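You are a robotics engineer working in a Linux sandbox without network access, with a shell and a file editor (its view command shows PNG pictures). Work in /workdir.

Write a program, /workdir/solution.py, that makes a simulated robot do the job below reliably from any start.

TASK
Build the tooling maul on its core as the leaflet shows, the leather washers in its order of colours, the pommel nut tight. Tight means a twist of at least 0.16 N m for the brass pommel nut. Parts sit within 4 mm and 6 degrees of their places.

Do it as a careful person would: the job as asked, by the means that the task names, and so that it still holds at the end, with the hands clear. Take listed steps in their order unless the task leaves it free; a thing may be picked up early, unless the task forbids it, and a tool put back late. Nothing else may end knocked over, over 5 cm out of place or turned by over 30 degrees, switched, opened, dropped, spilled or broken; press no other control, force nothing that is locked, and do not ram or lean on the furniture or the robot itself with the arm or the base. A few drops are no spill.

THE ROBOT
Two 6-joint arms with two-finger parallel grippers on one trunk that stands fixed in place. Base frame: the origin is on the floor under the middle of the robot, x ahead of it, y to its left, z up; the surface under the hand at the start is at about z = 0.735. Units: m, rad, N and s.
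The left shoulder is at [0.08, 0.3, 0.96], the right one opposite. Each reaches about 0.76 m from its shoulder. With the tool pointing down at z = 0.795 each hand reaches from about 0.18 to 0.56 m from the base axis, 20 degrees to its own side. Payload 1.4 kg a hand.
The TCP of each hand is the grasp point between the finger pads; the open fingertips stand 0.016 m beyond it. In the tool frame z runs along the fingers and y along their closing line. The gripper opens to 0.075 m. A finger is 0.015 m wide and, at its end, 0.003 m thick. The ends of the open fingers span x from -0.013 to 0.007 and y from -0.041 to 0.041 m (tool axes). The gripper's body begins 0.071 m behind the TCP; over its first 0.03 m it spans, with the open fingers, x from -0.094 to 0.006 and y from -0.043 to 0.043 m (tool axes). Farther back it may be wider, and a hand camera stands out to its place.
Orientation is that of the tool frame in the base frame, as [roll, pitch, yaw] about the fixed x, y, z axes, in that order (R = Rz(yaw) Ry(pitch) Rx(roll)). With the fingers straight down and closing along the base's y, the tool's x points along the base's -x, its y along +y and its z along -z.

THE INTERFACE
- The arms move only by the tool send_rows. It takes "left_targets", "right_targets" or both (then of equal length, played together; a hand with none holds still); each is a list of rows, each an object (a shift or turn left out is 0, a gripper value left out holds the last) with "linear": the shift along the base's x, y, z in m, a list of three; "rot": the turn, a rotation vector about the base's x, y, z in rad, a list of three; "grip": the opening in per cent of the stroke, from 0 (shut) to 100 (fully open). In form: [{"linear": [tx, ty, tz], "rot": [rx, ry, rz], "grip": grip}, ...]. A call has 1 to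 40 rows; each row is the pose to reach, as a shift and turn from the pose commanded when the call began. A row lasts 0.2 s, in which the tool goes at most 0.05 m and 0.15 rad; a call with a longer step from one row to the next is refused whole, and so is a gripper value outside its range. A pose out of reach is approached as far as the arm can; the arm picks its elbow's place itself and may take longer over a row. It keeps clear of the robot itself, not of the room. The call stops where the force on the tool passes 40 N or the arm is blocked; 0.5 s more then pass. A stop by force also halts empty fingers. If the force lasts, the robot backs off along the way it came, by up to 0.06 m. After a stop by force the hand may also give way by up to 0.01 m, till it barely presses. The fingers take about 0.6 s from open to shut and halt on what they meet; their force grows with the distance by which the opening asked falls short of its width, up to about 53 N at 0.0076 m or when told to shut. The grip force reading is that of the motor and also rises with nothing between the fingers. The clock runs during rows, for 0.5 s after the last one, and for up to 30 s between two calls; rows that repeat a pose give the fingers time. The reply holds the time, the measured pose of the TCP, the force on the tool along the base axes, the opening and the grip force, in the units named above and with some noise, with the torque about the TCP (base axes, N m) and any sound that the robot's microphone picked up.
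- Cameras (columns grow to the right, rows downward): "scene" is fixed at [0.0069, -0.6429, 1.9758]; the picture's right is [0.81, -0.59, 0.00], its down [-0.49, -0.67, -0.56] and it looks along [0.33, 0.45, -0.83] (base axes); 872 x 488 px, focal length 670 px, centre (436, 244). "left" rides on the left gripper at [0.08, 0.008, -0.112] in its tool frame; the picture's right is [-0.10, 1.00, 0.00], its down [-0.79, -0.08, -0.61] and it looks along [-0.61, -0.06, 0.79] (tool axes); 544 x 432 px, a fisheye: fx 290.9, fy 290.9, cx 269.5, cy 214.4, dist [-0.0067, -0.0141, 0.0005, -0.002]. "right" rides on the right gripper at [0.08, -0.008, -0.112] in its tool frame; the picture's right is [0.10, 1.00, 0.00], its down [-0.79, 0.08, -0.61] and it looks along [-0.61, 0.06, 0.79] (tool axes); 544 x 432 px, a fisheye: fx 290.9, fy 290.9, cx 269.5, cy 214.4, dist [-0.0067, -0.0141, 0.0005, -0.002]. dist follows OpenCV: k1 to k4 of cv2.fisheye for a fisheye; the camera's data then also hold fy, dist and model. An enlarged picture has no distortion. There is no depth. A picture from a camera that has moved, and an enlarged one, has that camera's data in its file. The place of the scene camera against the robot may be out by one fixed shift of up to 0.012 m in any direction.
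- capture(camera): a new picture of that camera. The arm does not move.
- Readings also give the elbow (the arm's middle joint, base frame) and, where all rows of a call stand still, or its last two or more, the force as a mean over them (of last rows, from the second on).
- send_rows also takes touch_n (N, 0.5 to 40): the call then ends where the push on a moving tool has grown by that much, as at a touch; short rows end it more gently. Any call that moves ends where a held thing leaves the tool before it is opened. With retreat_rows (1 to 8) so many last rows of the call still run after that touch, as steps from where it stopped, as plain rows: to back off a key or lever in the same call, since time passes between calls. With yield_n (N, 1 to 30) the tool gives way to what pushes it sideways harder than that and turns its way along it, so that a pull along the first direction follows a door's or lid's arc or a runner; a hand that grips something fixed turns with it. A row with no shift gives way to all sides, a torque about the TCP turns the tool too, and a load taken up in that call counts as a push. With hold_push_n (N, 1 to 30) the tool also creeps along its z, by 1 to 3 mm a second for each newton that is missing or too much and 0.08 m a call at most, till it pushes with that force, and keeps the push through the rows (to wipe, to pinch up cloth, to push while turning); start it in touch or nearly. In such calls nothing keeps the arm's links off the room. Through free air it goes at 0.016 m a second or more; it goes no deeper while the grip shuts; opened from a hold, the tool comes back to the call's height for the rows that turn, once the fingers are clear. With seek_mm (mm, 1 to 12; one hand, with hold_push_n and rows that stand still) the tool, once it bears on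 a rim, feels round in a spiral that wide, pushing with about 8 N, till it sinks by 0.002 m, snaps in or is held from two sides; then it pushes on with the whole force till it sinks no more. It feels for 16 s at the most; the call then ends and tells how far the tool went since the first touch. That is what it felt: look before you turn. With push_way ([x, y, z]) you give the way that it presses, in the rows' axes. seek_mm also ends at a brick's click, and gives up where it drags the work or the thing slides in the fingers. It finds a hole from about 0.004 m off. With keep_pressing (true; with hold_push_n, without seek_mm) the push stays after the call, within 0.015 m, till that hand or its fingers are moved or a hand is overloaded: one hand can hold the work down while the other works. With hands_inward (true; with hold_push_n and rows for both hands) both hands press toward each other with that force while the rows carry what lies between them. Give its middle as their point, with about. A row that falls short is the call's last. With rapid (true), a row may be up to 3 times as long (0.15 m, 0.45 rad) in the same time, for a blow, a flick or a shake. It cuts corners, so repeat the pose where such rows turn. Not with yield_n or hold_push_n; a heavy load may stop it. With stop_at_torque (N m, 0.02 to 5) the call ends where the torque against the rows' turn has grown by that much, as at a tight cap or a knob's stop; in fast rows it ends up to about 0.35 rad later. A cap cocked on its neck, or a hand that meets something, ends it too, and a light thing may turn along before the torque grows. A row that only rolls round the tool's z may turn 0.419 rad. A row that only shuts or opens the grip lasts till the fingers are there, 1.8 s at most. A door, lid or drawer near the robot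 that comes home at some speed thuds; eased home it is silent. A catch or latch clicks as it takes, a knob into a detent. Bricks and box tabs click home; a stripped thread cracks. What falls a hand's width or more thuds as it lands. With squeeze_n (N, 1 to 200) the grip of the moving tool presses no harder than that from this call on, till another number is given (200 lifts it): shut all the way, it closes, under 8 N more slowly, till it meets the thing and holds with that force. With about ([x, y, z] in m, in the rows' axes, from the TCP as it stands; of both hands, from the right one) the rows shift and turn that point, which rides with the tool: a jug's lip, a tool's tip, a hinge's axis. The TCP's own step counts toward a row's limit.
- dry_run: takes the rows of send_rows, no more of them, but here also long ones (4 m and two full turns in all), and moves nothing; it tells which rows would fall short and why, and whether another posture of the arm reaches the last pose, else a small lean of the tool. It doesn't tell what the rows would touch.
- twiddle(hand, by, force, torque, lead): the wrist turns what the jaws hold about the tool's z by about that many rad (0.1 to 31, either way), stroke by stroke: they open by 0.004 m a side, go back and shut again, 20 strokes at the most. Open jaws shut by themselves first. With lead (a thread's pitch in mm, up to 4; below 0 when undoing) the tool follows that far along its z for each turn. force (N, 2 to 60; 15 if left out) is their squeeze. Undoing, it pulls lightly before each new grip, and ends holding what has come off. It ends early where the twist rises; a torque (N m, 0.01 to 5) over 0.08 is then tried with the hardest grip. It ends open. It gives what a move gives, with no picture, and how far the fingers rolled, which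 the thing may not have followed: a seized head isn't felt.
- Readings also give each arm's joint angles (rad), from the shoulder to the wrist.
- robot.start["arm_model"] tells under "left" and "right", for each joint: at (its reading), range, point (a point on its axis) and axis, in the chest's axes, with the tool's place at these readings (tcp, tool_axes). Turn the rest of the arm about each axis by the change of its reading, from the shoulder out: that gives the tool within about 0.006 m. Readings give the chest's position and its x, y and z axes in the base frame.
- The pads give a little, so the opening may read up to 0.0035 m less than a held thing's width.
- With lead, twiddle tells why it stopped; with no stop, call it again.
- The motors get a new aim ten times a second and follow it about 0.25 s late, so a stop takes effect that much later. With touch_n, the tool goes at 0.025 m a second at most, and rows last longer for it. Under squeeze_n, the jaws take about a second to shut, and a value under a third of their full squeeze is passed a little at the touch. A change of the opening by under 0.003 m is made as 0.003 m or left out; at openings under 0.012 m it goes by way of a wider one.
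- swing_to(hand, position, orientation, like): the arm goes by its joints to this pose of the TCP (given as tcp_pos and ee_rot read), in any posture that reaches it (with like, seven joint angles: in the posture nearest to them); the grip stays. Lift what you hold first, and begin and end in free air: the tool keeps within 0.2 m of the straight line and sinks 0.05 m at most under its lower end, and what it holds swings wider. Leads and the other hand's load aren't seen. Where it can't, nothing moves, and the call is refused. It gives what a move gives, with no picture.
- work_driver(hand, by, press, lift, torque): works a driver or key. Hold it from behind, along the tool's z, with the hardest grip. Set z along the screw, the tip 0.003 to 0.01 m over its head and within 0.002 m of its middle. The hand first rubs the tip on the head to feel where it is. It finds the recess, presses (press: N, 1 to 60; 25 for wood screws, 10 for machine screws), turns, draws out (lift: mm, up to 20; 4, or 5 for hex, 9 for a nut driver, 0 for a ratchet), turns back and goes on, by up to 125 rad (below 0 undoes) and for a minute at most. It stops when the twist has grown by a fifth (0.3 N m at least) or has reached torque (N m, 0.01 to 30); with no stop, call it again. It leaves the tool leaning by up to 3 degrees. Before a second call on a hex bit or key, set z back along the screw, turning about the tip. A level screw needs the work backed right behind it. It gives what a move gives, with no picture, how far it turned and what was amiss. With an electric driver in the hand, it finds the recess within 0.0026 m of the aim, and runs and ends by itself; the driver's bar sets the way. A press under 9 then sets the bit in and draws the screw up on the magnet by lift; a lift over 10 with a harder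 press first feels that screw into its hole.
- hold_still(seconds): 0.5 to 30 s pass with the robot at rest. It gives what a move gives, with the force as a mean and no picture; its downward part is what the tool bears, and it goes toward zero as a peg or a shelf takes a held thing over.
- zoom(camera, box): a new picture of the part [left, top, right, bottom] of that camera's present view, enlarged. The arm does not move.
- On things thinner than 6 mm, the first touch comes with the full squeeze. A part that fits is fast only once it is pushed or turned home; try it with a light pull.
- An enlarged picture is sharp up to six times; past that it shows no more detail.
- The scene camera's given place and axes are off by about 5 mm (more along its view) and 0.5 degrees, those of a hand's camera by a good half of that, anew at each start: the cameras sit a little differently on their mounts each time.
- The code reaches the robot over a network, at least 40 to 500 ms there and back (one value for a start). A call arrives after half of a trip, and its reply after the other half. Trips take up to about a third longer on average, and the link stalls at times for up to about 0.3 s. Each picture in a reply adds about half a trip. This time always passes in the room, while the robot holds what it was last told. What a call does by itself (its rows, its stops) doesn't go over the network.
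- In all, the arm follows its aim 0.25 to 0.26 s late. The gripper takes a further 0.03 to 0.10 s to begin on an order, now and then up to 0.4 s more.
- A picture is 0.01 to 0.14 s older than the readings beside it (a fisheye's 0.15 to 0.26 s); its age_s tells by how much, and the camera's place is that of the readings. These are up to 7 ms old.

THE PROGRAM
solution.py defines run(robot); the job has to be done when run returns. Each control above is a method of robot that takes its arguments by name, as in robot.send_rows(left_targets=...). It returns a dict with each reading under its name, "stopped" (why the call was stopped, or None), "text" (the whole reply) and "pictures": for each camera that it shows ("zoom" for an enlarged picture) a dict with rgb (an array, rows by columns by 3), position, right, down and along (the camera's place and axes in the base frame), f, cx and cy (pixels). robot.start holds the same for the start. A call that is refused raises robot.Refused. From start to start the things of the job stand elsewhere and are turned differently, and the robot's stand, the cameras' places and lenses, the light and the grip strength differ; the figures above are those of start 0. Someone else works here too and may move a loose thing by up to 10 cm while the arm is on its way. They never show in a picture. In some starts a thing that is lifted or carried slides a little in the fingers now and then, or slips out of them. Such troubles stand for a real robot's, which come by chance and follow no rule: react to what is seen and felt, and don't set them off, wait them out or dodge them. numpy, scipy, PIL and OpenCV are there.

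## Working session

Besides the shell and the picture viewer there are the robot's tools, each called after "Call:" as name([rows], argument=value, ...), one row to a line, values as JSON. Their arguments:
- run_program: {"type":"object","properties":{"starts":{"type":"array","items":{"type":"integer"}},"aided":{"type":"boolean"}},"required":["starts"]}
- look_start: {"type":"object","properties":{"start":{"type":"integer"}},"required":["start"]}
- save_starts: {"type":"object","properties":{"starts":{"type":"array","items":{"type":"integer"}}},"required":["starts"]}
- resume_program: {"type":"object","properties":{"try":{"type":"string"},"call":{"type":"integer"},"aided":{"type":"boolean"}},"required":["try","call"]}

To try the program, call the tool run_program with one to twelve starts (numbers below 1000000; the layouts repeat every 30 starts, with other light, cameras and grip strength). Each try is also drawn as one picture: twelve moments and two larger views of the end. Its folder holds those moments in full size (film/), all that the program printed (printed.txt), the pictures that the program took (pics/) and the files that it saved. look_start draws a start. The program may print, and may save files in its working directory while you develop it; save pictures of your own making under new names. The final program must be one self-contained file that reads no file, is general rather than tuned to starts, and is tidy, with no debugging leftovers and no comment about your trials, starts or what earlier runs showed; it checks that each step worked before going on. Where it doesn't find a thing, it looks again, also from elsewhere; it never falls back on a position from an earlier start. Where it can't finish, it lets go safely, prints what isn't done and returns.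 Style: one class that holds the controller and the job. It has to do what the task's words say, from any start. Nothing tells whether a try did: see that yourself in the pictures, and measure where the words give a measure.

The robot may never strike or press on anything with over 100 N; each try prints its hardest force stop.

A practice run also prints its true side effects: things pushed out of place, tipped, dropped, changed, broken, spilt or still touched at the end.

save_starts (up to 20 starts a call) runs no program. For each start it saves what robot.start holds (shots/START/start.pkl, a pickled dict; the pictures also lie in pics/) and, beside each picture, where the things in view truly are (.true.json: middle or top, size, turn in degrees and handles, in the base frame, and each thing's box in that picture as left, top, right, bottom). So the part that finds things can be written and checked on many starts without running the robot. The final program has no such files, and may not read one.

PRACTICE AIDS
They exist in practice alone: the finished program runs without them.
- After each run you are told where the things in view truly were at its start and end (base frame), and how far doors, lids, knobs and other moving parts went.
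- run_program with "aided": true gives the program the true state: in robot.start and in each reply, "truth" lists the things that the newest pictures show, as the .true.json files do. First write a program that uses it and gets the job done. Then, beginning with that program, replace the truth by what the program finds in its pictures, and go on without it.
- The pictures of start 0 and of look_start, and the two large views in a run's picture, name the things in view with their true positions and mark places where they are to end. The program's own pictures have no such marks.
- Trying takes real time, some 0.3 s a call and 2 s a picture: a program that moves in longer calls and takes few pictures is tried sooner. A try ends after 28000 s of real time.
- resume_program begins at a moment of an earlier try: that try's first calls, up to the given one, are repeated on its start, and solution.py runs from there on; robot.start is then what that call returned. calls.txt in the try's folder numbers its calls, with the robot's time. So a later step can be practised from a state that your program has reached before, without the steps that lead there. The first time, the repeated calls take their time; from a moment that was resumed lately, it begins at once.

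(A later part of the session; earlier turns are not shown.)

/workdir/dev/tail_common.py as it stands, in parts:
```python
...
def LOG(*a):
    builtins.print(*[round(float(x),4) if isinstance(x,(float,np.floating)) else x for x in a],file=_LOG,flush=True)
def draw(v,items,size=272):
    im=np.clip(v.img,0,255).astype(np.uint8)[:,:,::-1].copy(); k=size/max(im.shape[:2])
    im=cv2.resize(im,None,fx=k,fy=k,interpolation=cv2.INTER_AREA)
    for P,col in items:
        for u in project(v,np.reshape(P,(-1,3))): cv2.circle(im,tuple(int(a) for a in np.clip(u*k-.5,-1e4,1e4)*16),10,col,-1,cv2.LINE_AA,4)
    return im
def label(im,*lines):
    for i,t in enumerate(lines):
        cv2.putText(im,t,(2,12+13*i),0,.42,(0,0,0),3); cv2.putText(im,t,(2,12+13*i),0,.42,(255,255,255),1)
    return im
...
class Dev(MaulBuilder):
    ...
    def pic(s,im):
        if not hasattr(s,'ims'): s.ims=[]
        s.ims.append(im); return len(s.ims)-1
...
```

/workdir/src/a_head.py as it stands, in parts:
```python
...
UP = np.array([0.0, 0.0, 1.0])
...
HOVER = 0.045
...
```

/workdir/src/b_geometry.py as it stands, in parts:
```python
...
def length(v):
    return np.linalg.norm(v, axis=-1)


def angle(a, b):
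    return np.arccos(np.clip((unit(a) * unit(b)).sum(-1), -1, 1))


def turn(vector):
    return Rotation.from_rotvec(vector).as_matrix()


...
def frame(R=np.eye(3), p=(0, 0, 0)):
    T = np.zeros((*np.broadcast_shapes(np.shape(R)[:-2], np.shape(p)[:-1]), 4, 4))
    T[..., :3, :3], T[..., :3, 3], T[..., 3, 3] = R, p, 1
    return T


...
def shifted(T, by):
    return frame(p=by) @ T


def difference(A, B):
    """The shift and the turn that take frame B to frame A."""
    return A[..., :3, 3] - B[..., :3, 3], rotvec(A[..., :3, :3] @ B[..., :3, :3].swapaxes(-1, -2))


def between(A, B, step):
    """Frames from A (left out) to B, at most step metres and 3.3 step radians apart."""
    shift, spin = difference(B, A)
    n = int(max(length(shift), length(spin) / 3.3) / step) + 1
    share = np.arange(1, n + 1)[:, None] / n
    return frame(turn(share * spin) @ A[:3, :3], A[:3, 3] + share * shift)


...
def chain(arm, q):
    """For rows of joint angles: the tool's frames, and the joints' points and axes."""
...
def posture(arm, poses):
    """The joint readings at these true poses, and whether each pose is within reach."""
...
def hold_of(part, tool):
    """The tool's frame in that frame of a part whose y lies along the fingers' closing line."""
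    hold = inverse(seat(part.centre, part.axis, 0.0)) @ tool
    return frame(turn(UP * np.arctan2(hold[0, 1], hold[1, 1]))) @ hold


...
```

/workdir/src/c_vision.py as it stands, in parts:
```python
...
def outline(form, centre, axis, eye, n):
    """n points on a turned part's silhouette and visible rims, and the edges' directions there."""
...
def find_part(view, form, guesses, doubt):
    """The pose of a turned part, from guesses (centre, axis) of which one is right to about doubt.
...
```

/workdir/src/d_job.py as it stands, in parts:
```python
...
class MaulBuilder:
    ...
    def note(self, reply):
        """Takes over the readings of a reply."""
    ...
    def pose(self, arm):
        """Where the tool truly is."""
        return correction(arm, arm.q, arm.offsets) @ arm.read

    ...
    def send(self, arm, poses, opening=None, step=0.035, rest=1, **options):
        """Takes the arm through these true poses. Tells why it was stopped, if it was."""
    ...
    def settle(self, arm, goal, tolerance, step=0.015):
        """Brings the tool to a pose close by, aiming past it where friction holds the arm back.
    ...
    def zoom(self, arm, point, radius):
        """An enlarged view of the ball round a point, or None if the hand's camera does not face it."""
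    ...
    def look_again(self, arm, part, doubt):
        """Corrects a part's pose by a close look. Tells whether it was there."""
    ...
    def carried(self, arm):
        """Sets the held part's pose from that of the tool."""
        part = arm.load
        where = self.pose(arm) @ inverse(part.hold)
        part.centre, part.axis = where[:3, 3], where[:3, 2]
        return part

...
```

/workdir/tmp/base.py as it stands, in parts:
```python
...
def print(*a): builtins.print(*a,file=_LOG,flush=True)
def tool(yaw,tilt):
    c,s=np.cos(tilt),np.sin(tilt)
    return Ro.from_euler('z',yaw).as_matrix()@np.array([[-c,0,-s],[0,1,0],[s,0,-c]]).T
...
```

```bash
cd /workdir && cat src/d_job.py
```

```text
class Trouble(Exception):
    """A step did not work."""


class MaulBuilder:
    """The controller of both arms and the job."""

    def __init__(self, robot):
        self.robot = robot
        self.arms = [self.make_arm("left", 1), self.make_arm("right", -1)]
        self.note(robot.start)
        for arm in self.arms:
            arm.command = arm.read
            arm.mount = inverse(arm.read) @ camera_frame(robot.start["pictures"][arm.name])
        self.sightings = []
        self.wide_views = []
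        self.parts = []
        self.stand = None
        self.mat = None
        self.mat_z = MAT_Z
        self.built = []

    # ---- arms

    def make_arm(self, name, side):
        start = self.robot.start
        model, chest = start["arm_model"][name], np.array(start["chest position"])
        at, limits, points, axes = (np.array(model[key])[JOINTS] for key in ("at", "range", "point", "axis"))
        return Rec(name=name, side=side, at=at, limits=limits, points=points + chest, axes=unit(axes),
                   tool=frame(turn(rotvec(np.transpose(model["tool_axes"]))), model["tcp"] + chest),
                   offsets=np.zeros(9), load=None, camera_shift=np.zeros(3), lens=view_of(start["pictures"][name], frame()))

    def note(self, reply):
        """Takes over the readings of a reply."""
        for arm in self.arms:
            if f"{arm.name}_tcp_pos" in reply:
                axes = Rotation.from_euler("xyz", reply[f"{arm.name}_ee_rot"]).as_matrix()
                arm.read = frame(axes, reply[f"{arm.name}_tcp_pos"])
                arm.q = np.array(reply[f"{arm.name}_joint angles"])[JOINTS]
                arm.opening = reply[f"{arm.name}_grip_width"]
                arm.force = np.array(reply[f"{arm.name}_contact_force"])
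        return reply

    def pose(self, arm):
        """Where the tool truly is."""
        return correction(arm, arm.q, arm.offsets) @ arm.read

    def other(self, arm):
        return self.arms[arm is self.arms[0]]

    def send(self, arm, poses, opening=None, step=0.035, rest=1, **options):
        """Takes the arm through these true poses. Tells why it was stopped, if it was."""
        stops = [arm.command, *(chain(arm, posture(arm, np.array(poses))[0])[0] if len(poses) else [arm.command])]
        rows = np.vstack([between(A, B, step) for A, B in zip(stops, stops[1:])] + [stops[-1:]] * rest)
        grip = {} if opening is None else {"grip": float(min(opening / STROKE, 1) * 100)}
        for first in range(0, len(rows), 40):
            batch = rows[first:first + 40]
            targets = [{"linear": shift.tolist(), "rot": spin.tolist(), **grip}
                       for shift, spin in zip(*difference(batch, arm.command))]
            stopped = self.note(self.robot.send_rows(**{f"{arm.name}_targets": targets}, **options))["stopped"]
            arm.command = arm.read if stopped else batch[-1]
            self.debug_send(arm, stopped)
            if stopped:
                return stopped
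        return None

    def grip(self, arm, opening, **options):
        self.send(arm, [], opening, rest=0, **options)

    def settle(self, arm, goal, tolerance, step=0.015):
        """Brings the tool to a pose close by, aiming past it where friction holds the arm back.

        Returns how far the aim lies beyond the tool."""
        bias = np.zeros(3)
        for _ in range(4):
            self.send(arm, [shifted(goal, bias)], step=step)
            miss, lead = difference(goal, self.pose(arm))[0], bias
            if length(miss) < tolerance or length(bias + miss) > 0.008:
                break
            bias = bias + miss
        return lead + miss

    # ---- keeping clear

    def stack_top(self):
        return self.mat_z + FLANGE_TOP + sum(part.form.foot + part.form.top for part in self.built)

    def posts(self, but):
        """The things on the mat as upright cylinders: x, y, radius, top."""
        posts = []
        for part in self.parts:
            if part is not but:
                sine = np.sin(angle(part.axis, UP))
                posts.append([*part.centre[:2], part.form.radius + part.form.top * sine + 0.001,
                              part.centre[2] + part.form.top + part.form.radius * sine + 0.001])
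        if self.stand:
            stand = self.stand.centre[:2]
            posts += [[*stand, 0.053, self.mat_z + FLANGE_TOP], [*stand, 0.009, self.mat_z + CORE_TOP + 0.002]]
            posts += [[*stand, part.form.radius + 0.001, part.centre[2] + part.form.top] for part in self.built]
        return np.reshape(posts, (-1, 4))

    def room(self, arm, poses, opening, but=None):
        """For each pose, the room that the arm has there: below 0 where it would touch or cannot reach."""
        q, reachable = posture(arm, poses)
        points, radii = arm_balls(arm, q, opening)
        other = self.other(arm)
        its_points, its_radii = arm_balls(other, other.q[None], other.opening)
        posts = self.posts(but)
        gaps = distance_outside(length(points[:, :, None, :2] - posts[:, :2]) - posts[:, 2],
                                points[:, :, None, 2] - posts[:, 3]).min(-1, initial=1)
        gaps = np.minimum(gaps, (length(points[:, :, None] - its_points) - its_radii - 0.01).min(-1))
        if self.mat:
            ahead, aside, _ = np.moveaxis(apply(inverse(self.mat.frame), points), -1, 0)
            beyond, beside, z = ahead - self.mat.half[0], np.abs(aside) - self.mat.half[1], points[..., 2]
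            rail = distance_outside(-beyond, z - self.mat_z - 0.027)
            leaflet = distance_outside(0.035 - beyond, z - self.mat_z - 0.3)
            others = distance_outside(0.03 - beside, z - self.mat_z - 0.035)
            gaps = np.min([gaps, rail, leaflet, others], axis=0)
            ground = np.minimum(distance_outside(np.abs(ahead) - self.mat.half[0], beside, z - self.mat_z), z - TABLE_Z)
        else:
            ground = points[..., 2] - self.mat_z
        ground = np.where((radii < 0.008) & (ground > radii - 0.001), 1, ground)
        return np.where(reachable, (np.minimum(gaps, ground) - radii).min(1), -1)

    def station(self, arm, heading, radius, z, tilt):
        """A pose that faces away from the arm's own base."""
        facing = seat([*arm.points[0, :2], z], UP, heading)
        return facing @ frame(pointing(tilt), [radius, 0, 0])

    def route(self, arm, goal):
        """True poses that take the arm to the goal with room to spare, or None."""
        start = self.pose(arm)
        ends = [T[:3, 3] for T in (start, goal)]
        over = [shifted(T, UP * max(0.87 - T[2, 3], 0.02)) for T in (start, goal)]
        back = [self.station(arm, bearing(arm, p), 0.3, max(p[2], 0.9), 0.5) for p in ends]
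        ways = [[], over[:1], over[1:], over, back[1:], back[:1], [over[0], back[1]], [back[0], over[1]], back,
                [over[0], *back], [*back, over[1]], [over[0], *back, over[1]]]
        need = min(0.012, 0.8 * self.room(arm, np.array([start, goal]), arm.opening).min() - 0.001)
        for way in ways:
            stops, reachable = posture(arm, np.array([*way, goal]))
            if reachable.all():
                stops = [arm.q, *stops]
                q = np.vstack([np.linspace(a, b, int(np.abs(b - a).max() / 0.03) + 2)[1:] for a, b in zip(stops, stops[1:])])
                poses = tool_poses(arm, q)
                if self.room(arm, poses, arm.opening).min() >= need:
                    return thinned(poses, 0.03)
        return None

    def travel(self, arm, goal):
        """Takes the arm to a pose through free air."""
        path = self.route(arm, goal)
        if path is None:
            raise Trouble(f"found no free way for the {arm.name} arm")
        stopped = self.send(arm, path[1:])
        if stopped:
            raise Trouble(f"the {arm.name} arm was stopped on its way: {stopped}")

    def park(self, arm):
        goal = self.station(arm, 0.2 * arm.side, 0.28, 0.93, 0.4)
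        if length(difference(goal, self.pose(arm))[0]) > 0.02:
            self.travel(arm, goal)

    # ---- pictures

    def placed(self, arm, picture, q):
        """The view of a hand's picture from where the camera truly was."""
        tool = correction(arm, q, arm.offsets) @ camera_frame(picture) @ inverse(arm.mount)
        view = view_of(picture, tool @ shifted(arm.mount, arm.camera_shift))
        view.tool = tool
        return view

    def zoom(self, arm, point, radius):
        """An enlarged view of the ball round a point, or None if the hand's camera does not face it."""
        seen = apply(inverse(self.pose(arm) @ shifted(arm.mount, arm.camera_shift)), point)
        middle, half = project(arm.lens, seen), arm.lens.f * radius / length(seen)
        if not inside(arm.lens, middle, 0.5 * half):
            return None
        size = arm.lens.img.shape[1::-1]
        box = np.clip([middle - half, middle + half], 0, size).astype(int).ravel().tolist()
        reply = self.note(self.robot.zoom(camera=arm.name, box=box))
        return self.placed(arm, reply["pictures"]["zoom"], arm.q)

    def find_cameras(self):
        """Measures where each hand's camera sits, from its view of the fingers at two openings."""
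        shots = {arm.name: [] for arm in self.arms}
        for opening in (0.06, 0.015):
            for arm in self.arms:
                self.send(arm, [], opening, rest=4)
                view = self.zoom(arm, self.pose(arm)[:3, 3], 0.05)
                view.pos, view.R = arm.mount[:3, 3], arm.mount[:3, :3]
                shots[arm.name].append((view, *finger_outline(arm.opening)))
        for arm in self.arms:
            view, *edge = shots[arm.name][-1]
            shift = slide(view, [edge], 0.012)[1][0]
            for reach in narrowing(0.005):
                edges = [find_edges(view, points + shift, tangents, np.eye(3), reach)
                         for view, points, tangents in shots[arm.name]]
                step, score = snap(edges, [0.01] * 3)
                shift = shift + step
            arm.camera_shift = -shift
            self.log("camera", arm.name, -shift * 1e3, score)

    def recognise(self, view, kind, guesses, doubt):
        """The part of this kind that the view shows near one of the guesses (centre, axis), or None."""
        form = SHAPES[kind]
        guesses = [(centre, axis) for centre, axis in guesses if angle(axis, view.pos - centre) < 1.3]
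        if not guesses:
            return None
        fit = find_part(view, form, guesses, doubt)
        colour = chroma(ring_colour(view, fit.centre + form.top * fit.axis, fit.axis, 0.012))
        name = min(LEATHERS, key=lambda leather: length(colour - COLOURS[leather])) if kind == "washer" else kind
        holed = kind in ("nut", "stand") or shows_hole(view, form, fit)
        self.debug_fit(view, kind, name, fit, colour, holed)
        if fit.score < 0.42 or not holed or length(colour - COLOURS[name]) > 0.35:
            return None
        return Rec(kind=kind, name=name, form=form, centre=fit.centre, axis=fit.axis, score=fit.score)

    def identify(self, arm, spot, kinds, doubt=0.012):
        """The first of these kinds of part that lies at about this spot, or None."""
        view = self.zoom(arm, spot, max(SHAPES[kind].reach for kind in kinds) + doubt)
        for kind in kinds if view else ():
            centre = at_height(view.pos, spot, self.mat_z + SHAPES[kind].foot)
            part = self.recognise(view, kind, [(centre, axis) for axis in leanings(0.53 * (kind != "stand"))], doubt)
            if part and length(part.centre - centre) < 0.04:
                return part
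        return None

    # ---- survey

    def scan(self, arm):
        """Finds the parts in one wide picture, and looks at each closely."""
        picture = self.note(self.robot.capture(camera=arm.name))["pictures"][arm.name]
        view, found = self.placed(arm, picture, arm.q), []
        self.wide_views.append((arm, arm.q, picture))
        undo = inverse(correction(arm, arm.q, arm.offsets))
        for kinds, height, radii, count in CLUES:
            for spot in ring_peaks(view, self.mat_z + height, radii, count):
                spot[2] = self.mat_z + SHAPES[kinds[0]].foot if height > 0.02 else spot[2]
                if any(length(spot - part.centre) < 0.025 for part in found):
                    continue
                part = self.identify(arm, spot, kinds)
                if part:
                    found.append(part)
                    self.sightings.append(Rec(kind=part.kind, name=part.name, score=part.score, arm=arm, q=arm.q,
                                              read=undo @ seat(part.centre, part.axis, 0.0)))

    def sighted(self, offsets):
        """The centres and axes of all sightings, given both arms' joint offsets."""
        frames = np.array([s.read for s in self.sightings])
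        for arm, own in zip(self.arms, offsets):
            mine = [i for i, s in enumerate(self.sightings) if s.arm is arm]
            if mine:
                frames[mine] = correction(arm, np.array([self.sightings[i].q for i in mine]), own) @ frames[mine]
        return frames[:, :3, 3], frames[:, :3, 2]

    def calibrate(self):
        """Finds the joint offsets with which the sighted parts lie flat on the mat, each in one place."""
        feet = np.array([SHAPES[s.kind].foot for s in self.sightings])
        kinds = np.array([s.kind for s in self.sightings])
        x = np.r_[self.arms[0].offsets, self.arms[1].offsets, self.mat_z - MAT_Z]
        doubt = np.r_[[0.005, 0.008, 0.008, 0.05, 0.02, 0.08, 0.003, 0.003, 0.003] * 2, 0.001]

        def misfit(x, same):
            centres, axes = self.sighted(x[:18].reshape(2, 9))
            apart = centres - same @ centres / same.sum(1, keepdims=True)
            return np.r_[apart[:, :2].ravel() / 0.002, (centres[:, 2] - feet - MAT_Z - x[18]) / 0.002,
                         axes[:, :2].ravel() / 0.02, x / doubt / 2]

        for near, loss in ((1e-6, "soft_l1"), (0.025, "cauchy"), (0.02, "cauchy")):
            centres = self.sighted(x[:18].reshape(2, 9))[0]
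            same = (length(centres[:, None] - centres) < near) & (kinds[:, None] == kinds)
            x = least_squares(misfit, x, loss=loss, x_scale=doubt, args=(same,), max_nfev=15).x
        self.arms[0].offsets, self.arms[1].offsets, self.mat_z = x[:9], x[9:18], MAT_Z + x[18]

    def list_parts(self):
        """Merges the sightings into the stand and the loose parts."""
        centres, axes = self.sighted([arm.offsets for arm in self.arms])
        groups = []
        for i in np.argsort([-s.score for s in self.sightings]):
            if abs(centres[i, 2] - SHAPES[self.sightings[i].kind].foot - self.mat_z + 0.002) < 0.008:
                near = [group for group in groups if length(centres[group[0]] - centres[i]) < 0.02]
                near[0].append(i) if near else groups.append([i])
        self.parts = []
        for group in groups:
            best = self.sightings[group[0]]
            alike = [i for i in group if self.sightings[i].kind == best.kind]
            part = Rec(kind=best.kind, name=best.name, form=SHAPES[best.kind], score=best.score, n=len(alike),
                       centre=np.median(centres[alike], axis=0), axis=unit(np.median(axes[alike], axis=0)))
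            if part.kind == "stand":
                self.stand = part
            else:
                self.parts.append(part)

    def find_mat(self):
        """The mat's rectangle, from where the wide pictures show the colour that lies round the stand."""
        cell, steps = 0.003, np.arange(-170, 171)
        plane = np.dstack([*np.meshgrid(steps * cell, steps * cell), 0 * np.add.outer(steps, steps)])
        near = length(plane) < 0.12
        plane += [*self.stand.centre[:2], self.mat_z]
        votes = np.zeros(plane.shape[:2])
        for arm, q, picture in self.wide_views:
            view = self.placed(arm, picture, q)
            uv = project(view, plane)
            rgb = sample(view, uv)
            lit = inside(view, uv) & (rgb.mean(2) > 80) & (length(plane - view.pos) < 2.2 * (view.pos[2] - self.mat_z))
            if (lit & near).sum() > 0.4 * near.sum():
                alike = lit & (length(chroma(rgb) - np.median(chroma(rgb)[lit & near], axis=0)) < 0.06)
                labels = cv2.connectedComponents(cv2.morphologyEx(np.uint8(alike), cv2.MORPH_OPEN, np.ones((3, 3))))[1]
                votes += np.isin(labels, labels[near]) & (labels > 0)
        points = plane[votes > 0][:, :2]
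        if len(points) < 5000:
            raise Trouble("did not see the mat")
        yaw = np.radians(cv2.minAreaRect(np.float32(points))[2] + 45) % (np.pi / 2) - np.pi / 4
        facing = seat(np.zeros(3), UP, yaw)
        low, high = np.percentile(points @ facing[:2, :2], [0.3, 99.7], axis=0)
        self.mat = Rec(frame=facing @ frame(p=[*(low + high) / 2, self.mat_z]), half=(high - low) / 2 + 0.002)

    def lookout(self, arm, x, y, z, yaw, tilt):
        return seat([x, arm.side * y, z], UP, arm.side * yaw) @ frame(pointing(tilt))

    def survey(self):
        for place in LOOKOUTS:
            for arm in self.arms:
                self.send(arm, [self.lookout(arm, *place)], rest=2)
                self.scan(arm)
            self.calibrate()
            self.list_parts()
            self.debug_survey()
        self.find_mat()

    # ---- picking up

    def core(self, height):
        """The point of the core's axis at this height over its tip."""
        return np.r_[self.stand.centre[:2], self.mat_z + CORE_TOP + height]

    def over_core(self, arm, form, holds):
        """The tool's poses that hold a part clear over the core's tip, with the arm facing it."""
        return seat(self.core(form.reach + 0.012), UP, bearing(arm, self.core(0))) @ holds

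    def plan_grasp(self, part):
        """The best arm, yaw and tilt for taking a part, preferring those with which it can go straight on the core."""
        grip, plans = GRIPS[part.kind], []
        tilts, turns = np.radians(np.arange(0, 71, 5)), np.radians(np.arange(-90, 91, 10))
        holds = planned_hold(part.kind, tilts)
        for arm in self.arms:
            usable = posture(arm, shifted(self.over_core(arm, part.form, holds), UP * 0.01))[1]
            yaws = bearing(arm, part.centre) + turns
            grasps = (seat(part.centre, part.axis, yaws)[:, None] @ holds).reshape(-1, 4, 4)
            room = self.room(arm, grasps, 2 * (part.form.radius + grip.spare), but=part)
            for lift in (0.02, HOVER):
                fine = np.flatnonzero(room > 0)
                if len(fine):
                    above = shifted(grasps[fine], part.axis * lift)
                    room[fine] = np.minimum(room[fine], self.room(arm, above, 2 * (part.form.radius + grip.spare), but=part))
            for i in np.flatnonzero(room > 0):
                y, t = divmod(i, len(tilts))
                cost = (abs(tilts[t] - grip.tilt) * 2 + turns[y] ** 2 + 0.003 / (room[i] + 0.001) + 10 * (not usable[t])
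                        + length((part.centre - arm.points[0])[:2]))
                plans.append(Rec(cost=cost, arm=arm, yaw=yaws[y], hold=holds[t], usable=usable[t], room=room[i], tilt=tilts[t]))
        return min(plans, key=lambda plan: plan.cost, default=None)

    def look_again(self, arm, part, doubt):
        """Corrects a part's pose by a close look. Tells whether it was there."""
        view = self.zoom(arm, part.centre, part.form.reach + doubt)
        seen = view and self.recognise(view, part.kind, [(part.centre, part.axis)], doubt)
        if not seen or seen.name != part.name:
            return False
        self.log("again", part.name, (seen.centre - part.centre) * 1e3, np.degrees(angle(seen.axis, part.axis)), seen.score)
        part.centre, part.axis = seen.centre, seen.axis
        part.hold = hold_of(part, view.tool)
        return True

    def carried(self, arm):
        """Sets the held part's pose from that of the tool."""
        part = arm.load
        where = self.pose(arm) @ inverse(part.hold)
        part.centre, part.axis = where[:3, 3], where[:3, 2]
        return part

    def pick(self, part, plan):
        arm, grip = plan.arm, GRIPS[part.kind]
        self.log("pick", part.name, part.centre, arm.name, np.degrees([plan.yaw - bearing(arm, part.centre), plan.tilt]), plan.room, plan.usable)
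        self.park(self.other(arm))
        self.grip(arm, 2 * (part.form.radius + grip.spare))
        self.travel(arm, shifted(seat(part.centre, part.axis, plan.yaw) @ plan.hold, part.axis * HOVER))
        if not self.look_again(arm, part, 0.012):
            raise Trouble(f"the {part.name} is no longer where it was")
        self.settle(arm, seat(part.centre, part.axis, plan.yaw) @ plan.hold, 0.001)
        self.look_again(arm, part, 0.004)
        self.log("hold error", (difference(part.hold, plan.hold)[0] * 1e3), np.degrees(difference(part.hold, plan.hold)[1]))
        self.grip(arm, 0, squeeze_n=grip.squeeze)
        if abs(arm.opening - 2 * part.form.radius + 0.001) > 0.004:
            raise Trouble(f"the fingers missed the {part.name}")
        self.parts = [other for other in self.parts if other is not part]
        arm.load = part
        self.send(arm, [shifted(self.pose(arm), UP * HOVER)], step=0.015)
        if not self.look_again(arm, self.carried(arm), 0.006):
            raise Trouble(f"the {part.name} slipped")
        self.log("hold error", (difference(part.hold, plan.hold)[0] * 1e3), np.degrees(difference(part.hold, plan.hold)[1]))

    # ---- putting on the core

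    def watch_core(self, arm, z):
        """Puts a hand where its camera has a side view of the core at this height."""
        out = self.core(0) - arm.points[0]
        self.grip(arm, STROKE)
        self.travel(arm, self.station(arm, bearing(arm, self.core(0)), length(out[:2]) - 0.17, z + 0.01, 0.85))

    def centred_on_core(self, view):
        """Shifts a view sideways so that the core shows in its known place."""
        side = unit(np.cross(UP, self.core(0) - view.pos))
        heights = np.linspace(max(self.stack_top() - self.core(0)[2] + 0.003, -0.04), -0.004, 24)
        radii = np.interp(heights, *CORE_RADII)[:, None]
        axis = self.core(0) + heights[:, None] * UP
        points, tangents = np.vstack([axis - radii * side, axis + radii * side]), np.tile(UP, (48, 1))
        shift = slide(view, [(points, tangents)], 0.005, 0.0004)[1][0] @ side
        for reach in (0.001, 0.0006):
            step, score = snap([find_edges(view, points + shift * side, tangents, [side], reach)], [0.01])
            shift += step[0]
        self.debug_core(view, points + shift * side, shift, score)
        if score > 0.15:
            view.pos -= shift * side
        return view

    def sight_over_core(self, arm):
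        """Measures the held part against the core, with the cameras of both hands."""
        part = self.carried(arm)
        low, high = self.core(-0.03), part.centre + part.form.top * UP
        radius = max(length(high - low) / 2, part.form.radius) + 0.008
        views = [self.centred_on_core(self.zoom(hand, (low + high) / 2, radius)) for hand in (arm, self.other(arm))]
        fit = fit_part(views, part.form, part.centre, part.axis, 0.004)
        self.debug_views(views, part, fit)
        part.centre, part.axis = fit.centre, fit.axis
        part.hold = hold_of(part, self.pose(arm))
        return fit.score

    def line_up(self, arm, yaw):
        """Brings the held part upright over the core's tip. Returns how far the aim lies beyond the tool."""
        part = arm.load
        centre = self.core(part.form.foot + 0.008)
        for _ in range(4):
            lead = self.settle(arm, seat(centre, UP, yaw) @ part.hold, 0.0007)
            self.sight_over_core(arm)
            miss = (part.centre - part.form.foot * part.axis - centre)[:2]
            self.log("line up", miss * 1e3, np.degrees(angle(part.axis, UP)), lead * 1e3)
            if length(miss) < 0.001 and angle(part.axis, UP) < 0.025:
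                return lead
        raise Trouble(f"could not line the {part.name} up with the core")

    def thread(self, arm):
        part = arm.load
        yaw = bearing(arm, self.core(0))
        self.travel(arm, self.over_core(arm, part.form, part.hold))
        self.watch_core(self.other(arm), self.core(0)[2])
        self.line_up(arm, yaw)

        def at(z):
            return seat(np.r_[self.core(0)[:2], z], UP, yaw) @ part.hold

        tip = self.core(0)[2]
        self.send(arm, [at(tip + part.form.foot - 0.007)], step=0.005)
        self.log("entered", (self.carried(arm).centre - self.core(part.form.foot)) * 1e3)
        self.sight_over_core(arm)
        seat_z = self.stack_top() + part.form.foot
        back, ahead = part.hold[:3, :3].T @ UP, inverse(part.hold)[:3, 3]
        headroom = (ahead[2] + PALM - 0.008) / -back[2]
        lowest = seat_z + 0.001 if (ahead + headroom * back)[0] < -0.115 else max(seat_z + 0.001, tip - headroom)
        self.log("lowest", lowest, seat_z, headroom)
        self.send(arm, [at(lowest)], step=0.01, touch_n=12)
        self.log("lowered", (self.carried(arm).centre - np.r_[self.core(0)[:2], lowest]) * 1e3)
        self.grip(arm, 2 * part.form.radius + 0.016)
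        arm.load = None
        part.centre, part.axis = np.r_[self.core(0)[:2], seat_z], UP
        self.built.append(part)
        away = shifted(self.pose(arm), turn(UP * yaw) @ [-0.07, 0, 0.015])
        self.send(arm, [away], step=0.02)
        self.look_again(arm, part, 0.004)
```

```bash
cd /workdir && cat dev/tail_common.py dev/t_pick.py build.sh; ls runs runs/014_start6; cat runs/014_start6/log.txt | tail -40
```

```text
# ======== DEV ========
import pickle, time, traceback, builtins
np.set_printoptions(precision=4,suppress=True,linewidth=220)
_LOG=open('log.txt','w')
def LOG(*a):
    builtins.print(*[round(float(x),4) if isinstance(x,(float,np.floating)) else x for x in a],file=_LOG,flush=True)
def draw(v,items,size=272):
    im=np.clip(v.img,0,255).astype(np.uint8)[:,:,::-1].copy(); k=size/max(im.shape[:2])
    im=cv2.resize(im,None,fx=k,fy=k,interpolation=cv2.INTER_AREA)
    for P,col in items:
        for u in project(v,np.reshape(P,(-1,3))): cv2.circle(im,tuple(int(a) for a in np.clip(u*k-.5,-1e4,1e4)*16),10,col,-1,cv2.LINE_AA,4)
    return im
def label(im,*lines):
    for i,t in enumerate(lines):
        cv2.putText(im,t,(2,12+13*i),0,.42,(0,0,0),3); cv2.putText(im,t,(2,12+13*i),0,.42,(255,255,255),1)
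    return im
def grid(ims,cols,path):
    if not ims: return
    H=max(i.shape[0] for i in ims);W=max(i.shape[1] for i in ims)
    ims=[np.pad(i,((0,H-i.shape[0]),(0,W-i.shape[1]),(0,0))) for i in ims]
    ims+=[ims[0]*0]*(-len(ims)%cols)
    cv2.imwrite(path,np.vstack([np.hstack(ims[i:i+cols]) for i in range(0,len(ims),cols)]))
class Dev(MaulBuilder):
    VERB=True
    def log(s,*a): LOG(*a)
    def pic(s,im):
        if not hasattr(s,'ims'): s.ims=[]
        s.ims.append(im); return len(s.ims)-1
    def flush(s,name,cols=12):
        grid(getattr(s,'ims',[]),cols,name+'.jpg'); s.ims=[]
    def debug_fit(s,view,kind,name,f,colour,holed):
        ok=f.score>.42 and holed and length(colour-COLOURS[name])<.35; n=-1
        if f.score>.33: n=s.pic(label(draw(view,[(outline(SHAPES[kind],f.centre,f.axis,view.pos,40)[0],(0,255,0) if ok else (0,0,255))],getattr(s,'SZ',160)),f'{len(getattr(s,"ims",[]))} {name} {f.score:.2f} {"H"*int(holed)}'))
        if n>=0: LOG('fit',n,name,'OK' if ok else '--',f.centre.round(4),f'{f.score:.2f} z{(f.centre[2]-SHAPES[kind].foot-s.mat_z)*1e3:.1f} t{np.degrees(angle(f.axis,UP)):.1f}',colour.round(2),holed)
    def debug_survey(s):
        LOG('calib',*[np.r_[np.degrees(a.offsets[:6]),a.offsets[6:]*1e3].round(1) for a in s.arms],s.mat_z,len(s.parts),s.stand and s.stand.centre,'cpu',round(time.process_time(),1))
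    def note(s,r):
        s.last=r
        if r is not s.robot.start: s.calls=getattr(s,'calls',0)+1
        return super().note(r)
    def debug_core(s,view,P,shift,score):
        view.dbg=P-shift*unit(np.cross(UP,s.core(0)-view.pos))*(score>.15); LOG('core',round(shift*1e3,2),round(score,2))
    def debug_views(s,views,part,f):
        for v in views: n=s.pic(label(draw(v,[(outline(part.form,f.centre,f.axis,v.pos,60)[0],(0,255,0)),(v.dbg[::2],(255,0,255))],320)[::-1,::-1].copy(),f'{len(getattr(s,"ims",[]))} {part.name} {f.score:.2f}'))
        LOG('views',n,part.name,((f.centre-part.centre)*1e3).round(1),np.degrees(angle(f.axis,part.axis)).round(1),round(f.score,2))
    def debug_send(s,arm,stopped):
        if 1:
            d=difference(arm.read,arm.command)
            if s.VERB or stopped: LOG('  send',s.calls,arm.name[0],s.pose(arm)[:3,3].round(4),'err',(d[0]*1e3).round(1),np.degrees(d[1]).round(1),'F',arm.force,'M',s.last[arm.name+'_wrist_torque'],'w',arm.opening,'t',s.last['time_s'],stopped or '')
        if stopped: LOG(s.last['text'][:300])
    def save(s,name='state.pkl'):
        d={k:v for k,v in s.__dict__.items() if k not in('robot','ims','last')}
        pickle.dump(d,open(name,'wb'))
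    @classmethod
    def load(c,robot,path):
        s=c.__new__(c); s.__dict__.update(pickle.load(open(path,'rb'))); s.robot=robot; s.note(robot.start); return s
def guarded(b,f):
    try: f()
    except Exception: LOG(traceback.format_exc()); print(traceback.format_exc()[-300:])
    b.flush('ids',1920//getattr(b,'SZ',160)); b.save('end.pkl')
def run(robot):
    b=Dev.load(robot,'/workdir/runs/012_start6/state.pkl'); b.SZ=320
    def job():
        for name in LEAFLET[:4]:
            plans=[(b.plan_grasp(p),p) for p in b.parts if p.name==name]
            plan,part=min([x for x in plans if x[0]],key=lambda x:x[0].cost)
            b.pick(part,plan); b.thread(plan.arm); LOG('cpu',time.process_time())
    guarded(b,job)
#!/bin/bash
cd /workdir; cat src/a_head.py src/b_geometry.py src/c_vision.py src/d_job.py > solution.py
if [ -n "$1" ]; then cat dev/tail_common.py dev/$1.py >> solution.py; fi
python3 -m py_compile solution.py
runs:
002_start1
004_start6
005_start6
006_start6
007_start6
008_start10
008_start13
008_start6
009_start0
009_start22
009_start24
009_start6
010_start0
011_start0
011_start10
011_start6
012_start6
013_start6
014_start6

runs/014_start6:
calls.txt
end.pkl
film
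film.png
ids.jpg
log.txt
pics
printed.txt
solution.py
pick head [0.4768 0.0819 0.7766] right [ 0. 60.] 0.0113 True
  send 231 l [0.3346 0.3549 0.9294] err [ 0.  -0.5 -0.6] [0.1 0.1 0.5] F [3.5 0.1 0.3] M [0.03, 0.02, 0.0] w 0.015 t 81.5 
  send 232 r [ 0.4493 -0.36    0.8809] err [-0.8  0.   0.9] [ 0.2 -0.   0. ] F [-0.8  1.1  0.7] M [-0.02, 0.04, -0.02] w 0.0745 t 82.7 
  send 233 r [0.4728 0.0769 0.8351] err [-0.2 -1.4  0.8] [-0.4  0.1 -0.1] F [-3.2 -2.1  2. ] M [-0.05, 0.03, 0.01] w 0.0745 t 88.8 
fit 0 head OK [0.4778 0.0838 0.7807] 0.46 z4.0 t1.4 [0.1  0.22] True
again head [0.9531 1.9458 4.0944] 1.5312 0.4602
  send 235 r [0.4744 0.0791 0.7939] err [ 0.7 -0.9  0.6] [-0.3 -0.  -0.3] F [-1.1 -0.4  2.3] M [-0.06, 0.06, 0.02] w 0.0745 t 90.5 
  send 236 r [0.4738 0.0794 0.7928] err [ 0.7 -1.4  0.1] [-0.3  0.  -0.2] F [-0.4 -1.8  1.2] M [-0.07, 0.04, -0.03] w 0.0745 t 91.5 
hold error [-1.7511 -1.0652 40.8669] [-0.663   1.7289 -0.01  ]
  send 238 r [0.4741 0.0806 0.7936] err [ 0.9 -0.1  0.8] [ 0.1 -0.4 -0. ] F [-1.2  0.   1.1] M [-0.06, 0.08, -0.02] w 0.0536 t 93.2 
  send 239 r [0.4719 0.0777 0.8312] err [-2.2 -2.8 -7.2] [-0.9  1.  -0.1] F [ 0.7 -0.8 -3.8] M [0.03, -0.04, -0.04] w 0.0536 t 94.8 
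Traceback (most recent call last):
  File "solution.py", line 968, in guarded
    try: f()
         ~^^
  File "solution.py", line 977, in job
    b.pick(part,plan); b.thread(plan.arm); LOG('cpu',time.process_time())
    ~~~~~~^^^^^^^^^^^
  File "solution.py", line 830, in pick
    raise Trouble(f"the {part.name} slipped")
<run_path>.Trouble: the head slipped
```

```bash
cd /workdir && ls runs/014_start6/pics | tail; cat runs/014_start6/calls.txt | tail -12; python3 -c "
import cv2,glob,numpy as np
fs=sorted(glob.glob('runs/014_start6/pics/*zoom*.png'))[-3:]
print(fs)
ims=[cv2.resize(cv2.imread(f),(480,480))[::-1,::-1] for f in fs]
cv2.imwrite('tmp/v.png',np.hstack(ims))"
```

```text
245_zoom.json
245_zoom.png
250_zoom.json
250_zoom.png
253_zoom.json
253_zoom.png
257_zoom.json
257_zoom.png
229 78.9 s zoom
230 79.2 s zoom
231 81.5 s send_rows
232 82.7 s send_rows
233 88.8 s send_rows
234 89.0 s zoom
235 90.5 s send_rows
236 91.5 s send_rows
237 91.7 s zoom
238 93.2 s send_rows
239 94.8 s send_rows
240 94.9 s zoom
['runs/014_start6/pics/250_zoom.png', 'runs/014_start6/pics/253_zoom.png', 'runs/014_start6/pics/257_zoom.png']
```

View /workdir/tmp/v.png

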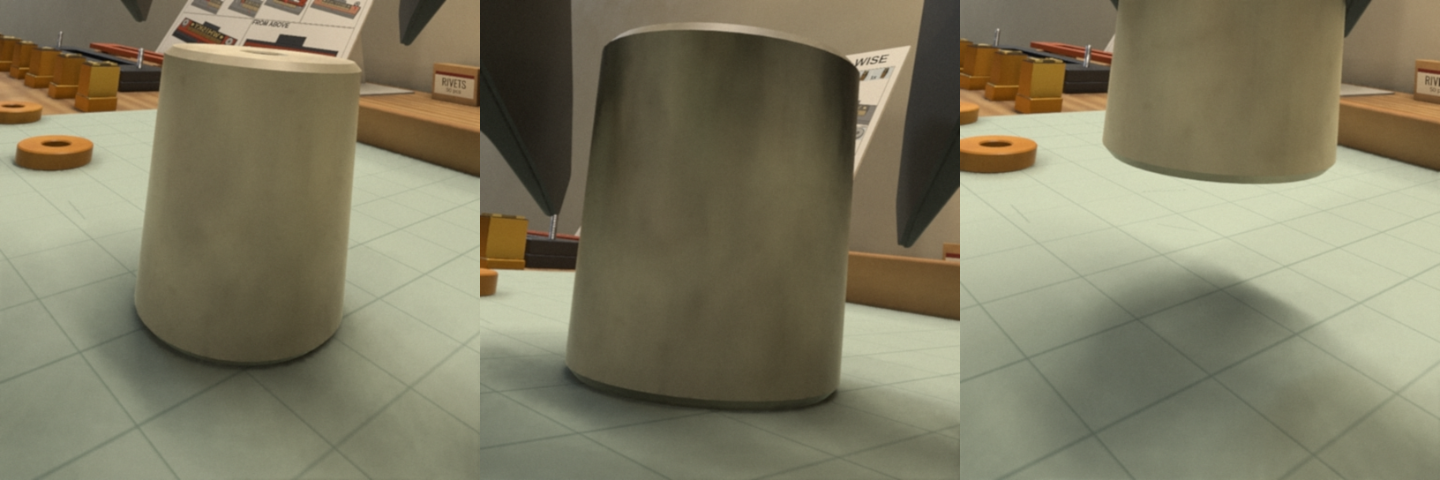

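View /workdir/start0/pics/000_scene.png

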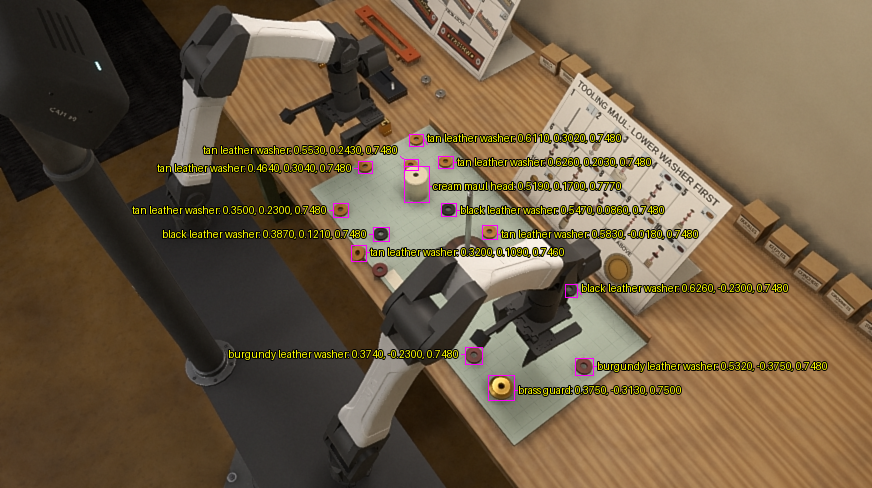

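```bash
cd /workdir && python3 - <<'EOF'
import re
p='src/d_job.py'; s=open(p).read()
s=s.replace("""offsets=np.zeros(9), load=None, camera_shift""","""offsets=np.zeros(9), lead=np.zeros((2, 3)), load=None, camera_shift""")
s=s.replace("""        stops = [arm.command, *(chain(arm, posture(arm, np.array(poses))[0])[0] if len(poses) else [arm.command])]
""","""        aims = [moved(pose, *arm.lead) for pose in poses]
        stops = [arm.command, *(chain(arm, posture(arm, np.array(aims))[0])[0] if aims else [arm.command])]
""")
old=s[s.index("    def settle("):s.index("    # ---- keeping clear")]
s=s.replace(old,'''    def settle(self, arm, goal, tolerance, step=0.015):
        """Brings the tool to a pose close by, aiming past it where friction or a load holds the arm back."""
        for _ in range(4):
            self.send(arm, [goal], step=step)
            miss = np.array(difference(goal, self.pose(arm)))
            if (length(miss) < [tolerance, 12 * tolerance]).all() or length(arm.lead[0] + miss[0]) > 0.016:
                return
            arm.lead = arm.lead + miss

''')
old=s[s.index("    def look_again("):s.index("    def carried(")]
s=s.replace(old,'''    def look_again(self, arm, part, doubt):
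        """Corrects a part's pose by a close look. Tells whether it was there."""
        view = self.zoom(arm, part.centre, part.form.reach + doubt)
        if not view:
            return False
        seen = find_part(view, part.form, [(part.centre, part.axis)], doubt)
        self.debug_again(view, part, seen)
        if seen.score < 0.25:
            return False
        part.centre, part.axis = seen.centre, seen.axis
        part.hold = hold_of(part, view.tool)
        return True

''')
s=s.replace("""        self.send(arm, [shifted(self.pose(arm), UP * HOVER)], step=0.015)
        if not""","""        self.settle(arm, shifted(self.pose(arm), UP * HOVER), 0.003)
        if not""")
s=s.replace("""            lead = self.settle(""","""            self.settle(""").replace("lead * 1e3)","arm.lead * 1e3)").replace("                return lead\n","                return\n")
s=s.replace('''tip. Returns how far the aim lies beyond the tool."""''','''tip."""''')
s=s.replace("""        arm.load = None
        part.centre""","""        arm.load, arm.lead = None, np.zeros((2, 3))
        part.centre""")
open(p,'w').write(s)
p='src/b_geometry.py'; s=open(p).read()
s=s.replace('''def difference(A, B):''','''def moved(T, shift, spin):
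    return frame(turn(spin) @ T[:3, :3], T[:3, 3] + shift)


def difference(A, B):''')
s=s.replace("    return frame(turn(share * spin) @ A[:3, :3], A[:3, 3] + share * shift)","    return moved(A, share * shift, share * spin)")
open(p,'w').write(s)
p='dev/tail_common.py'; s=open(p).read()
s=s.replace("    def debug_survey(s):","""    def debug_again(s,view,part,f):
        n=s.pic(label(draw(view,[(outline(part.form,f.centre,f.axis,view.pos,60)[0],(0,255,0))],getattr(s,'SZ',160))[::-1,::-1].copy(),f'{len(getattr(s,"ims",[]))} {part.name} {f.score:.2f}'))
        LOG('again',n,part.name,f.centre.round(4),'d',((f.centre-part.centre)*1e3).round(1),np.degrees(angle(f.axis,part.axis)).round(1),'tilt',np.degrees(angle(f.axis,UP)).round(1),round(f.score,2))
    def debug_survey(s):""")
s=s.replace("s.note(robot.start); return s","s.note(robot.start)\n        for a in s.arms: a.lead=getattr(a,'lead',np.zeros((2,3)))\n        return s")
open(p,'w').write(s)
EOF
./build.sh t_pick
```

```text
(no output)
```

Call:
resume_program(try="012_start6", call=230)

```text
start 6: the program ran to its end; ended at 123 s after 36 calls; force stops 0; side effects: maul head is still touched; picture: runs/015_start6/film.png
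truly, at the start (base frame, m): cream maul head middle [0.476, 0.082, 0.777], turned -59.0 degrees; brass guard middle [0.624, -0.181, 0.75], turned 149.0 degrees; black leather washer middle [0.351, -0.134, 0.748], turned -22.0 degrees; burgundy leather washer middle [0.573, -0.381, 0.748], turned 137.0 degrees; tan leather washer middle [0.489, 0.32, 0.748], turned 23.0 degrees; tan leather washer middle [0.548, -0.242, 0.748], turned 158.0 degrees; tan leather washer middle [0.478, -0.123, 0.748], turned -13.0 degrees; burgundy leather washer middle [0.34, -0.289, 0.748], turned -103.0 degrees; black leather washer middle [0.582, -0.086, 0.748], turned 132.0 degrees; tan leather washer middle [0.578, -0.028, 0.748], turned 66.0 degrees; tan leather washer middle [0.48, 0.225, 0.748], turned 163.0 degrees; black leather washer middle [0.363, -0.228, 0.748], turned -142.0 degrees; burgundy leather washer middle [0.637, -0.303, 0.748], turned 179.0 degrees; tan leather washer middle [0.647, 0.232, 0.748], turned 178.0 degrees; tan leather washer middle [0.518, -0.319, 0.748], turned 60.0 degrees; tan leather washer middle [0.353, 0.168, 0.748], turned -48.0 degrees
truly, at the end (base frame, m): cream maul head middle [0.497, -0.044, 1.03], turned -72.0 degrees; brass guard middle [0.624, -0.181, 0.75], turned 150.0 degrees; black leather washer middle [0.351, -0.134, 0.748], turned -22.0 degrees; burgundy leather washer middle [0.573, -0.381, 0.748], turned 137.0 degrees; tan leather washer middle [0.489, 0.32, 0.748], turned 23.0 degrees; tan leather washer middle [0.548, -0.242, 0.748], turned 158.0 degrees; tan leather washer middle [0.478, -0.123, 0.748], turned -12.0 degrees; burgundy leather washer middle [0.34, -0.289, 0.748], turned -103.0 degrees; black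 leather washer middle [0.582, -0.086, 0.748], turned 132.0 degrees; tan leather washer middle [0.578, -0.028, 0.748], turned 67.0 degrees; tan leather washer middle [0.48, 0.225, 0.748], turned 163.0 degrees; black leather washer middle [0.363, -0.228, 0.748], turned -142.0 degrees; burgundy leather washer middle [0.637, -0.303, 0.748], turned 179.0 degrees; tan leather washer middle [0.647, 0.232, 0.748], turned 178.0 degrees; tan leather washer middle [0.518, -0.319, 0.748], turned 60.0 degrees; tan leather washer middle [0.353, 0.168, 0.748], turned -48.0 degrees
           ~~~~~~~~^^^^^^^^^^
  File "solution.py", line 890, in thread
    self.line_up(arm, yaw)
    ~~~~~~~~~~~~^^^^^^^^^^
  File "solution.py", line 883, in line_up
    raise Trouble(f"could not line the {part.name} up with the core")
<run_path>.Trouble: could not line the head up with the core
```

```bash
cd /workdir && cut -c1-200 runs/015_start6/log.txt | head -70
```

```text
pick head [0.4768 0.0819 0.7766] right [ 0. 60.] 0.0113 True
  send 231 l [0.3358 0.3549 0.9302] err [ 1.2 -0.6  0.1] [0.2 0.1 0.3] F [ 3.3 -0.4  0.2] M [0.03, -0.02, 0.02] w 0.015 t 81.5 
  send 232 r [ 0.4493 -0.36    0.8809] err [-0.8  0.   0.9] [ 0.2 -0.   0. ] F [-0.7  1.1  0.7] M [-0.02, 0.04, -0.02] w 0.0745 t 82.7 
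  send 233 r [0.4721 0.0771 0.835 ] err [-0.9 -1.3  0.7] [-0.3  0.4 -0.2] F [-3.1 -2.4  2.1] M [0.0, 0.1, -0.02] w 0.0745 t 88.9 
again 0 head [0.4775 0.0835 0.7806] d [0.7 1.7 4. ] 1.7 tilt 1.5 0.46
  send 235 r [0.4736 0.0789 0.7944] err [ 0.2 -0.7  1.2] [-0.2  0.  -0. ] F [0.5 0.8 1.6] M [-0.09, 0.1, 0.0] w 0.0745 t 90.5 
  send 236 r [0.4733 0.0795 0.7922] err [-0.  -0.9  0.2] [-0.4  0.1  0.1] F [-0.4  0.   1.3] M [-0.05, 0.03, -0.01] w 0.0745 t 91.5 
  send 237 r [0.4736 0.0796 0.7927] err [ 0.2 -1.  -0.3] [-0.5 -0.   0.1] F [-0.1  1.1  0.2] M [-0.02, -0.01, 0.01] w 0.0745 t 92.6 
again 1 head [0.477  0.0844 0.7824] d [-0.5  0.8  1.8] 1.5 tilt 3.0 0.47
hold error [-0.1084 -1.0666 -2.573 ] [-0.6041  1.3743 -0.0072]
  send 239 r [0.474  0.0803 0.7943] err [ 0.6 -0.3  1.3] [ 0.1 -0.4  0.2] F [0.7 2.2 0.4] M [-0.07, 0.04, -0.01] w 0.0536 t 94.2 
  send 240 r [0.4713 0.0784 0.8323] err [-2.7 -2.7 -6.7] [-1.   0.7  0.1] F [ 0.   0.5 -4.1] M [0.05, -0.03, 0.0] w 0.0536 t 95.9 
  send 241 r [0.4737 0.0797 0.8382] err [-3.  -3.2 -7.8] [-1.1  0.9  0.2] F [ 0.2 -0.4 -3.1] M [-0.02, -0.07, -0.03] w 0.0536 t 96.9 
again 2 head [0.4777 0.084  0.8262] d [ 0.5 -0.7 -2.2] 2.9 tilt 1.4 0.32
hold error [-0.4572 -0.0829 -1.2555] [-0.608  -1.4554  0.0077]
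  send 243 r [ 0.4931 -0.0448  1.0581] err [-4.8 -1.3 -5. ] [-0.6  1.4  0. ] F [-2.  -1.5 -1.4] M [0.0, 0.06, -0.04] w 0.0536 t 102.4 
  send 244 l [0.3341 0.3553 0.9295] err [-0.4 -0.2 -0.5] [0.  0.1 0.2] F [-1.2 -0.8 -0.1] M [-0.01, 0.01, 0.0] w 0.0745 t 103.7 
  send 245 l [0.3653 0.062  1.001 ] err [-0.7  0.7 -0.1] [0.3 0.3 0.1] F [ 2.5 -1.9  1.4] M [0.01, 0.1, -0.01] w 0.0745 t 107.5 
  send 246 r [ 0.4933 -0.0452  1.046 ] err [-4.6 -1.7 -4.3] [-0.6  1.4 -0.1] F [0.6 0.5 0.8] M [-0.02, 0.08, -0.05] w 0.0536 t 108.6 
  send 247 r [ 0.4951 -0.0458  1.0435] err [-4.5 -1.4 -4.5] [-0.6  1.6 -0.2] F [-0.9  0.5  0.6] M [-0.04, 0.03, -0.03] w 0.0536 t 109.6 
core -2.0 0.23
core 2.01 0.37
views 4 head [-2.2  0.6 -0.2] 0.8 0.28
line up [-1.9906  0.7595] 0.622 [[  4.4725   1.7687   4.379 ]
 [ 10.3879 -23.9046   2.7013]]
  send 250 r [ 0.4975 -0.0475  1.0416] err [-4.5 -2.4 -6.5] [-1.   1.2 -0.3] F [-3.2 -1.8 -2.5] M [-0.08, 0.02, -0.06] w 0.0536 t 111.1 
  send 251 r [ 0.4982 -0.0472  1.0435] err [-3.8 -2.7 -6.9] [-1.  1. -0.] F [-0.6 -0.2 -1.3] M [-0.08, -0.01, -0.01] w 0.0536 t 112.1 
  send 252 r [ 0.4982 -0.0466  1.0448] err [-3.1 -2.3 -6. ] [-0.9  0.7  0.3] F [-1.8  0.1 -2.3] M [-0.06, -0.03, -0.03] w 0.0536 t 113.1 
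  send 253 r [ 0.4976 -0.0458  1.046 ] err [-2.8 -1.3 -3.8] [-0.5  0.6  0.3] F [-2.4 -2.  -1.8] M [-0.04, -0.04, 0.06] w 0.0536 t 114.2 
core -0.39 0.25
core 1.92 0.38
views 6 head [ 0.3 -0.8 -0.2] 2.0 0.27
line up [-0.683   0.8326] 2.0543 [[  2.8068   1.3136   3.7726]
 [  9.6465 -11.0696  -4.5654]]
  send 256 r [ 0.4967 -0.0461  1.0408] err [-3.  -1.3 -6.9] [-0.7  1.7  0.3] F [ 5.4  2.1 -0.8] M [0.01, 0.05, 0.02] w 0.0536 t 115.7 
  send 257 r [ 0.4962 -0.0461  1.0429] err [-3.6 -1.4 -7.8] [-0.7  1.8 -0.1] F [ 3.8  1.1 -1.2] M [-0.03, 0.09, 0.05] w 0.0536 t 116.7 
  send 258 r [ 0.4973 -0.0466  1.0435] err [-3.1 -2.  -8.2] [-0.8  1.5 -0.1] F [ 1.8  2.2 -1.5] M [-0.05, 0.08, -0.03] w 0.0536 t 117.8 
  send 259 r [ 0.497  -0.0455  1.0446] err [-2.9 -1.4 -7.5] [-0.8  1.   0. ] F [ 1.6  1.  -0.5] M [0.03, -0.01, 0.03] w 0.0536 t 118.8 
core -0.82 0.42
core 1.84 0.35
views 8 head [-0.2 -0.7 -0.3] 1.7 0.3
line up [ 0.7376 -0.9897] 1.9303 [[  2.8538   1.3492   7.5538]
 [ 14.3463 -18.0243  -0.3252]]
  send 262 r [ 0.4989 -0.0465  1.0482] err [-1.1 -2.  -3.4] [-0.9  0.6  0. ] F [-3.2 -1.4 -3.1] M [0.02, -0.09, 0.01] w 0.0536 t 120.3 
  send 263 r [ 0.4953 -0.0467  1.0413] err [-2.9 -3.1 -6.3] [-1.3  1.  -0. ] F [ 1.4  0.9 -0.2] M [-0.09, 0.01, -0.03] w 0.0536 t 121.3 
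  send 264 r [ 0.4969 -0.0455  1.0447] err [-3.1 -2.9 -5.7] [-1.   1.2 -0.1] F [-4.3 -2.2 -2.1] M [-0.04, 0.0, -0.02] w 0.0536 t 122.3 
core -0.45 0.26
core 1.77 0.34
views 10 head [-0.4 -0.5 -0.3] 2.1 0.24
line up [-1.5642 -0.9926] 2.0433 [[  2.8942   3.0429   6.4   ]
 [ 22.3293 -17.9931   0.2915]]
Traceback (most recent call last):
  File "solution.py", line 976, in guarded
    try: f()
         ~^^
  File "solution.py", line 985, in job
    b.pick(part,plan); b.thread(plan.arm); LOG('cpu',time.process_time())
                       ~~~~~~~~^^^^^^^^^^
  File "solution.py", line 890, in thread
    self.line_up(arm, yaw)
    ~~~~~~~~~~~~^^^^^^^^^^
  File "solution.py", line 883, in line_up
    raise Trouble(f"could not line the {part.name} up with the core")
<run_path>.Trouble: could not line the head up with the core
```

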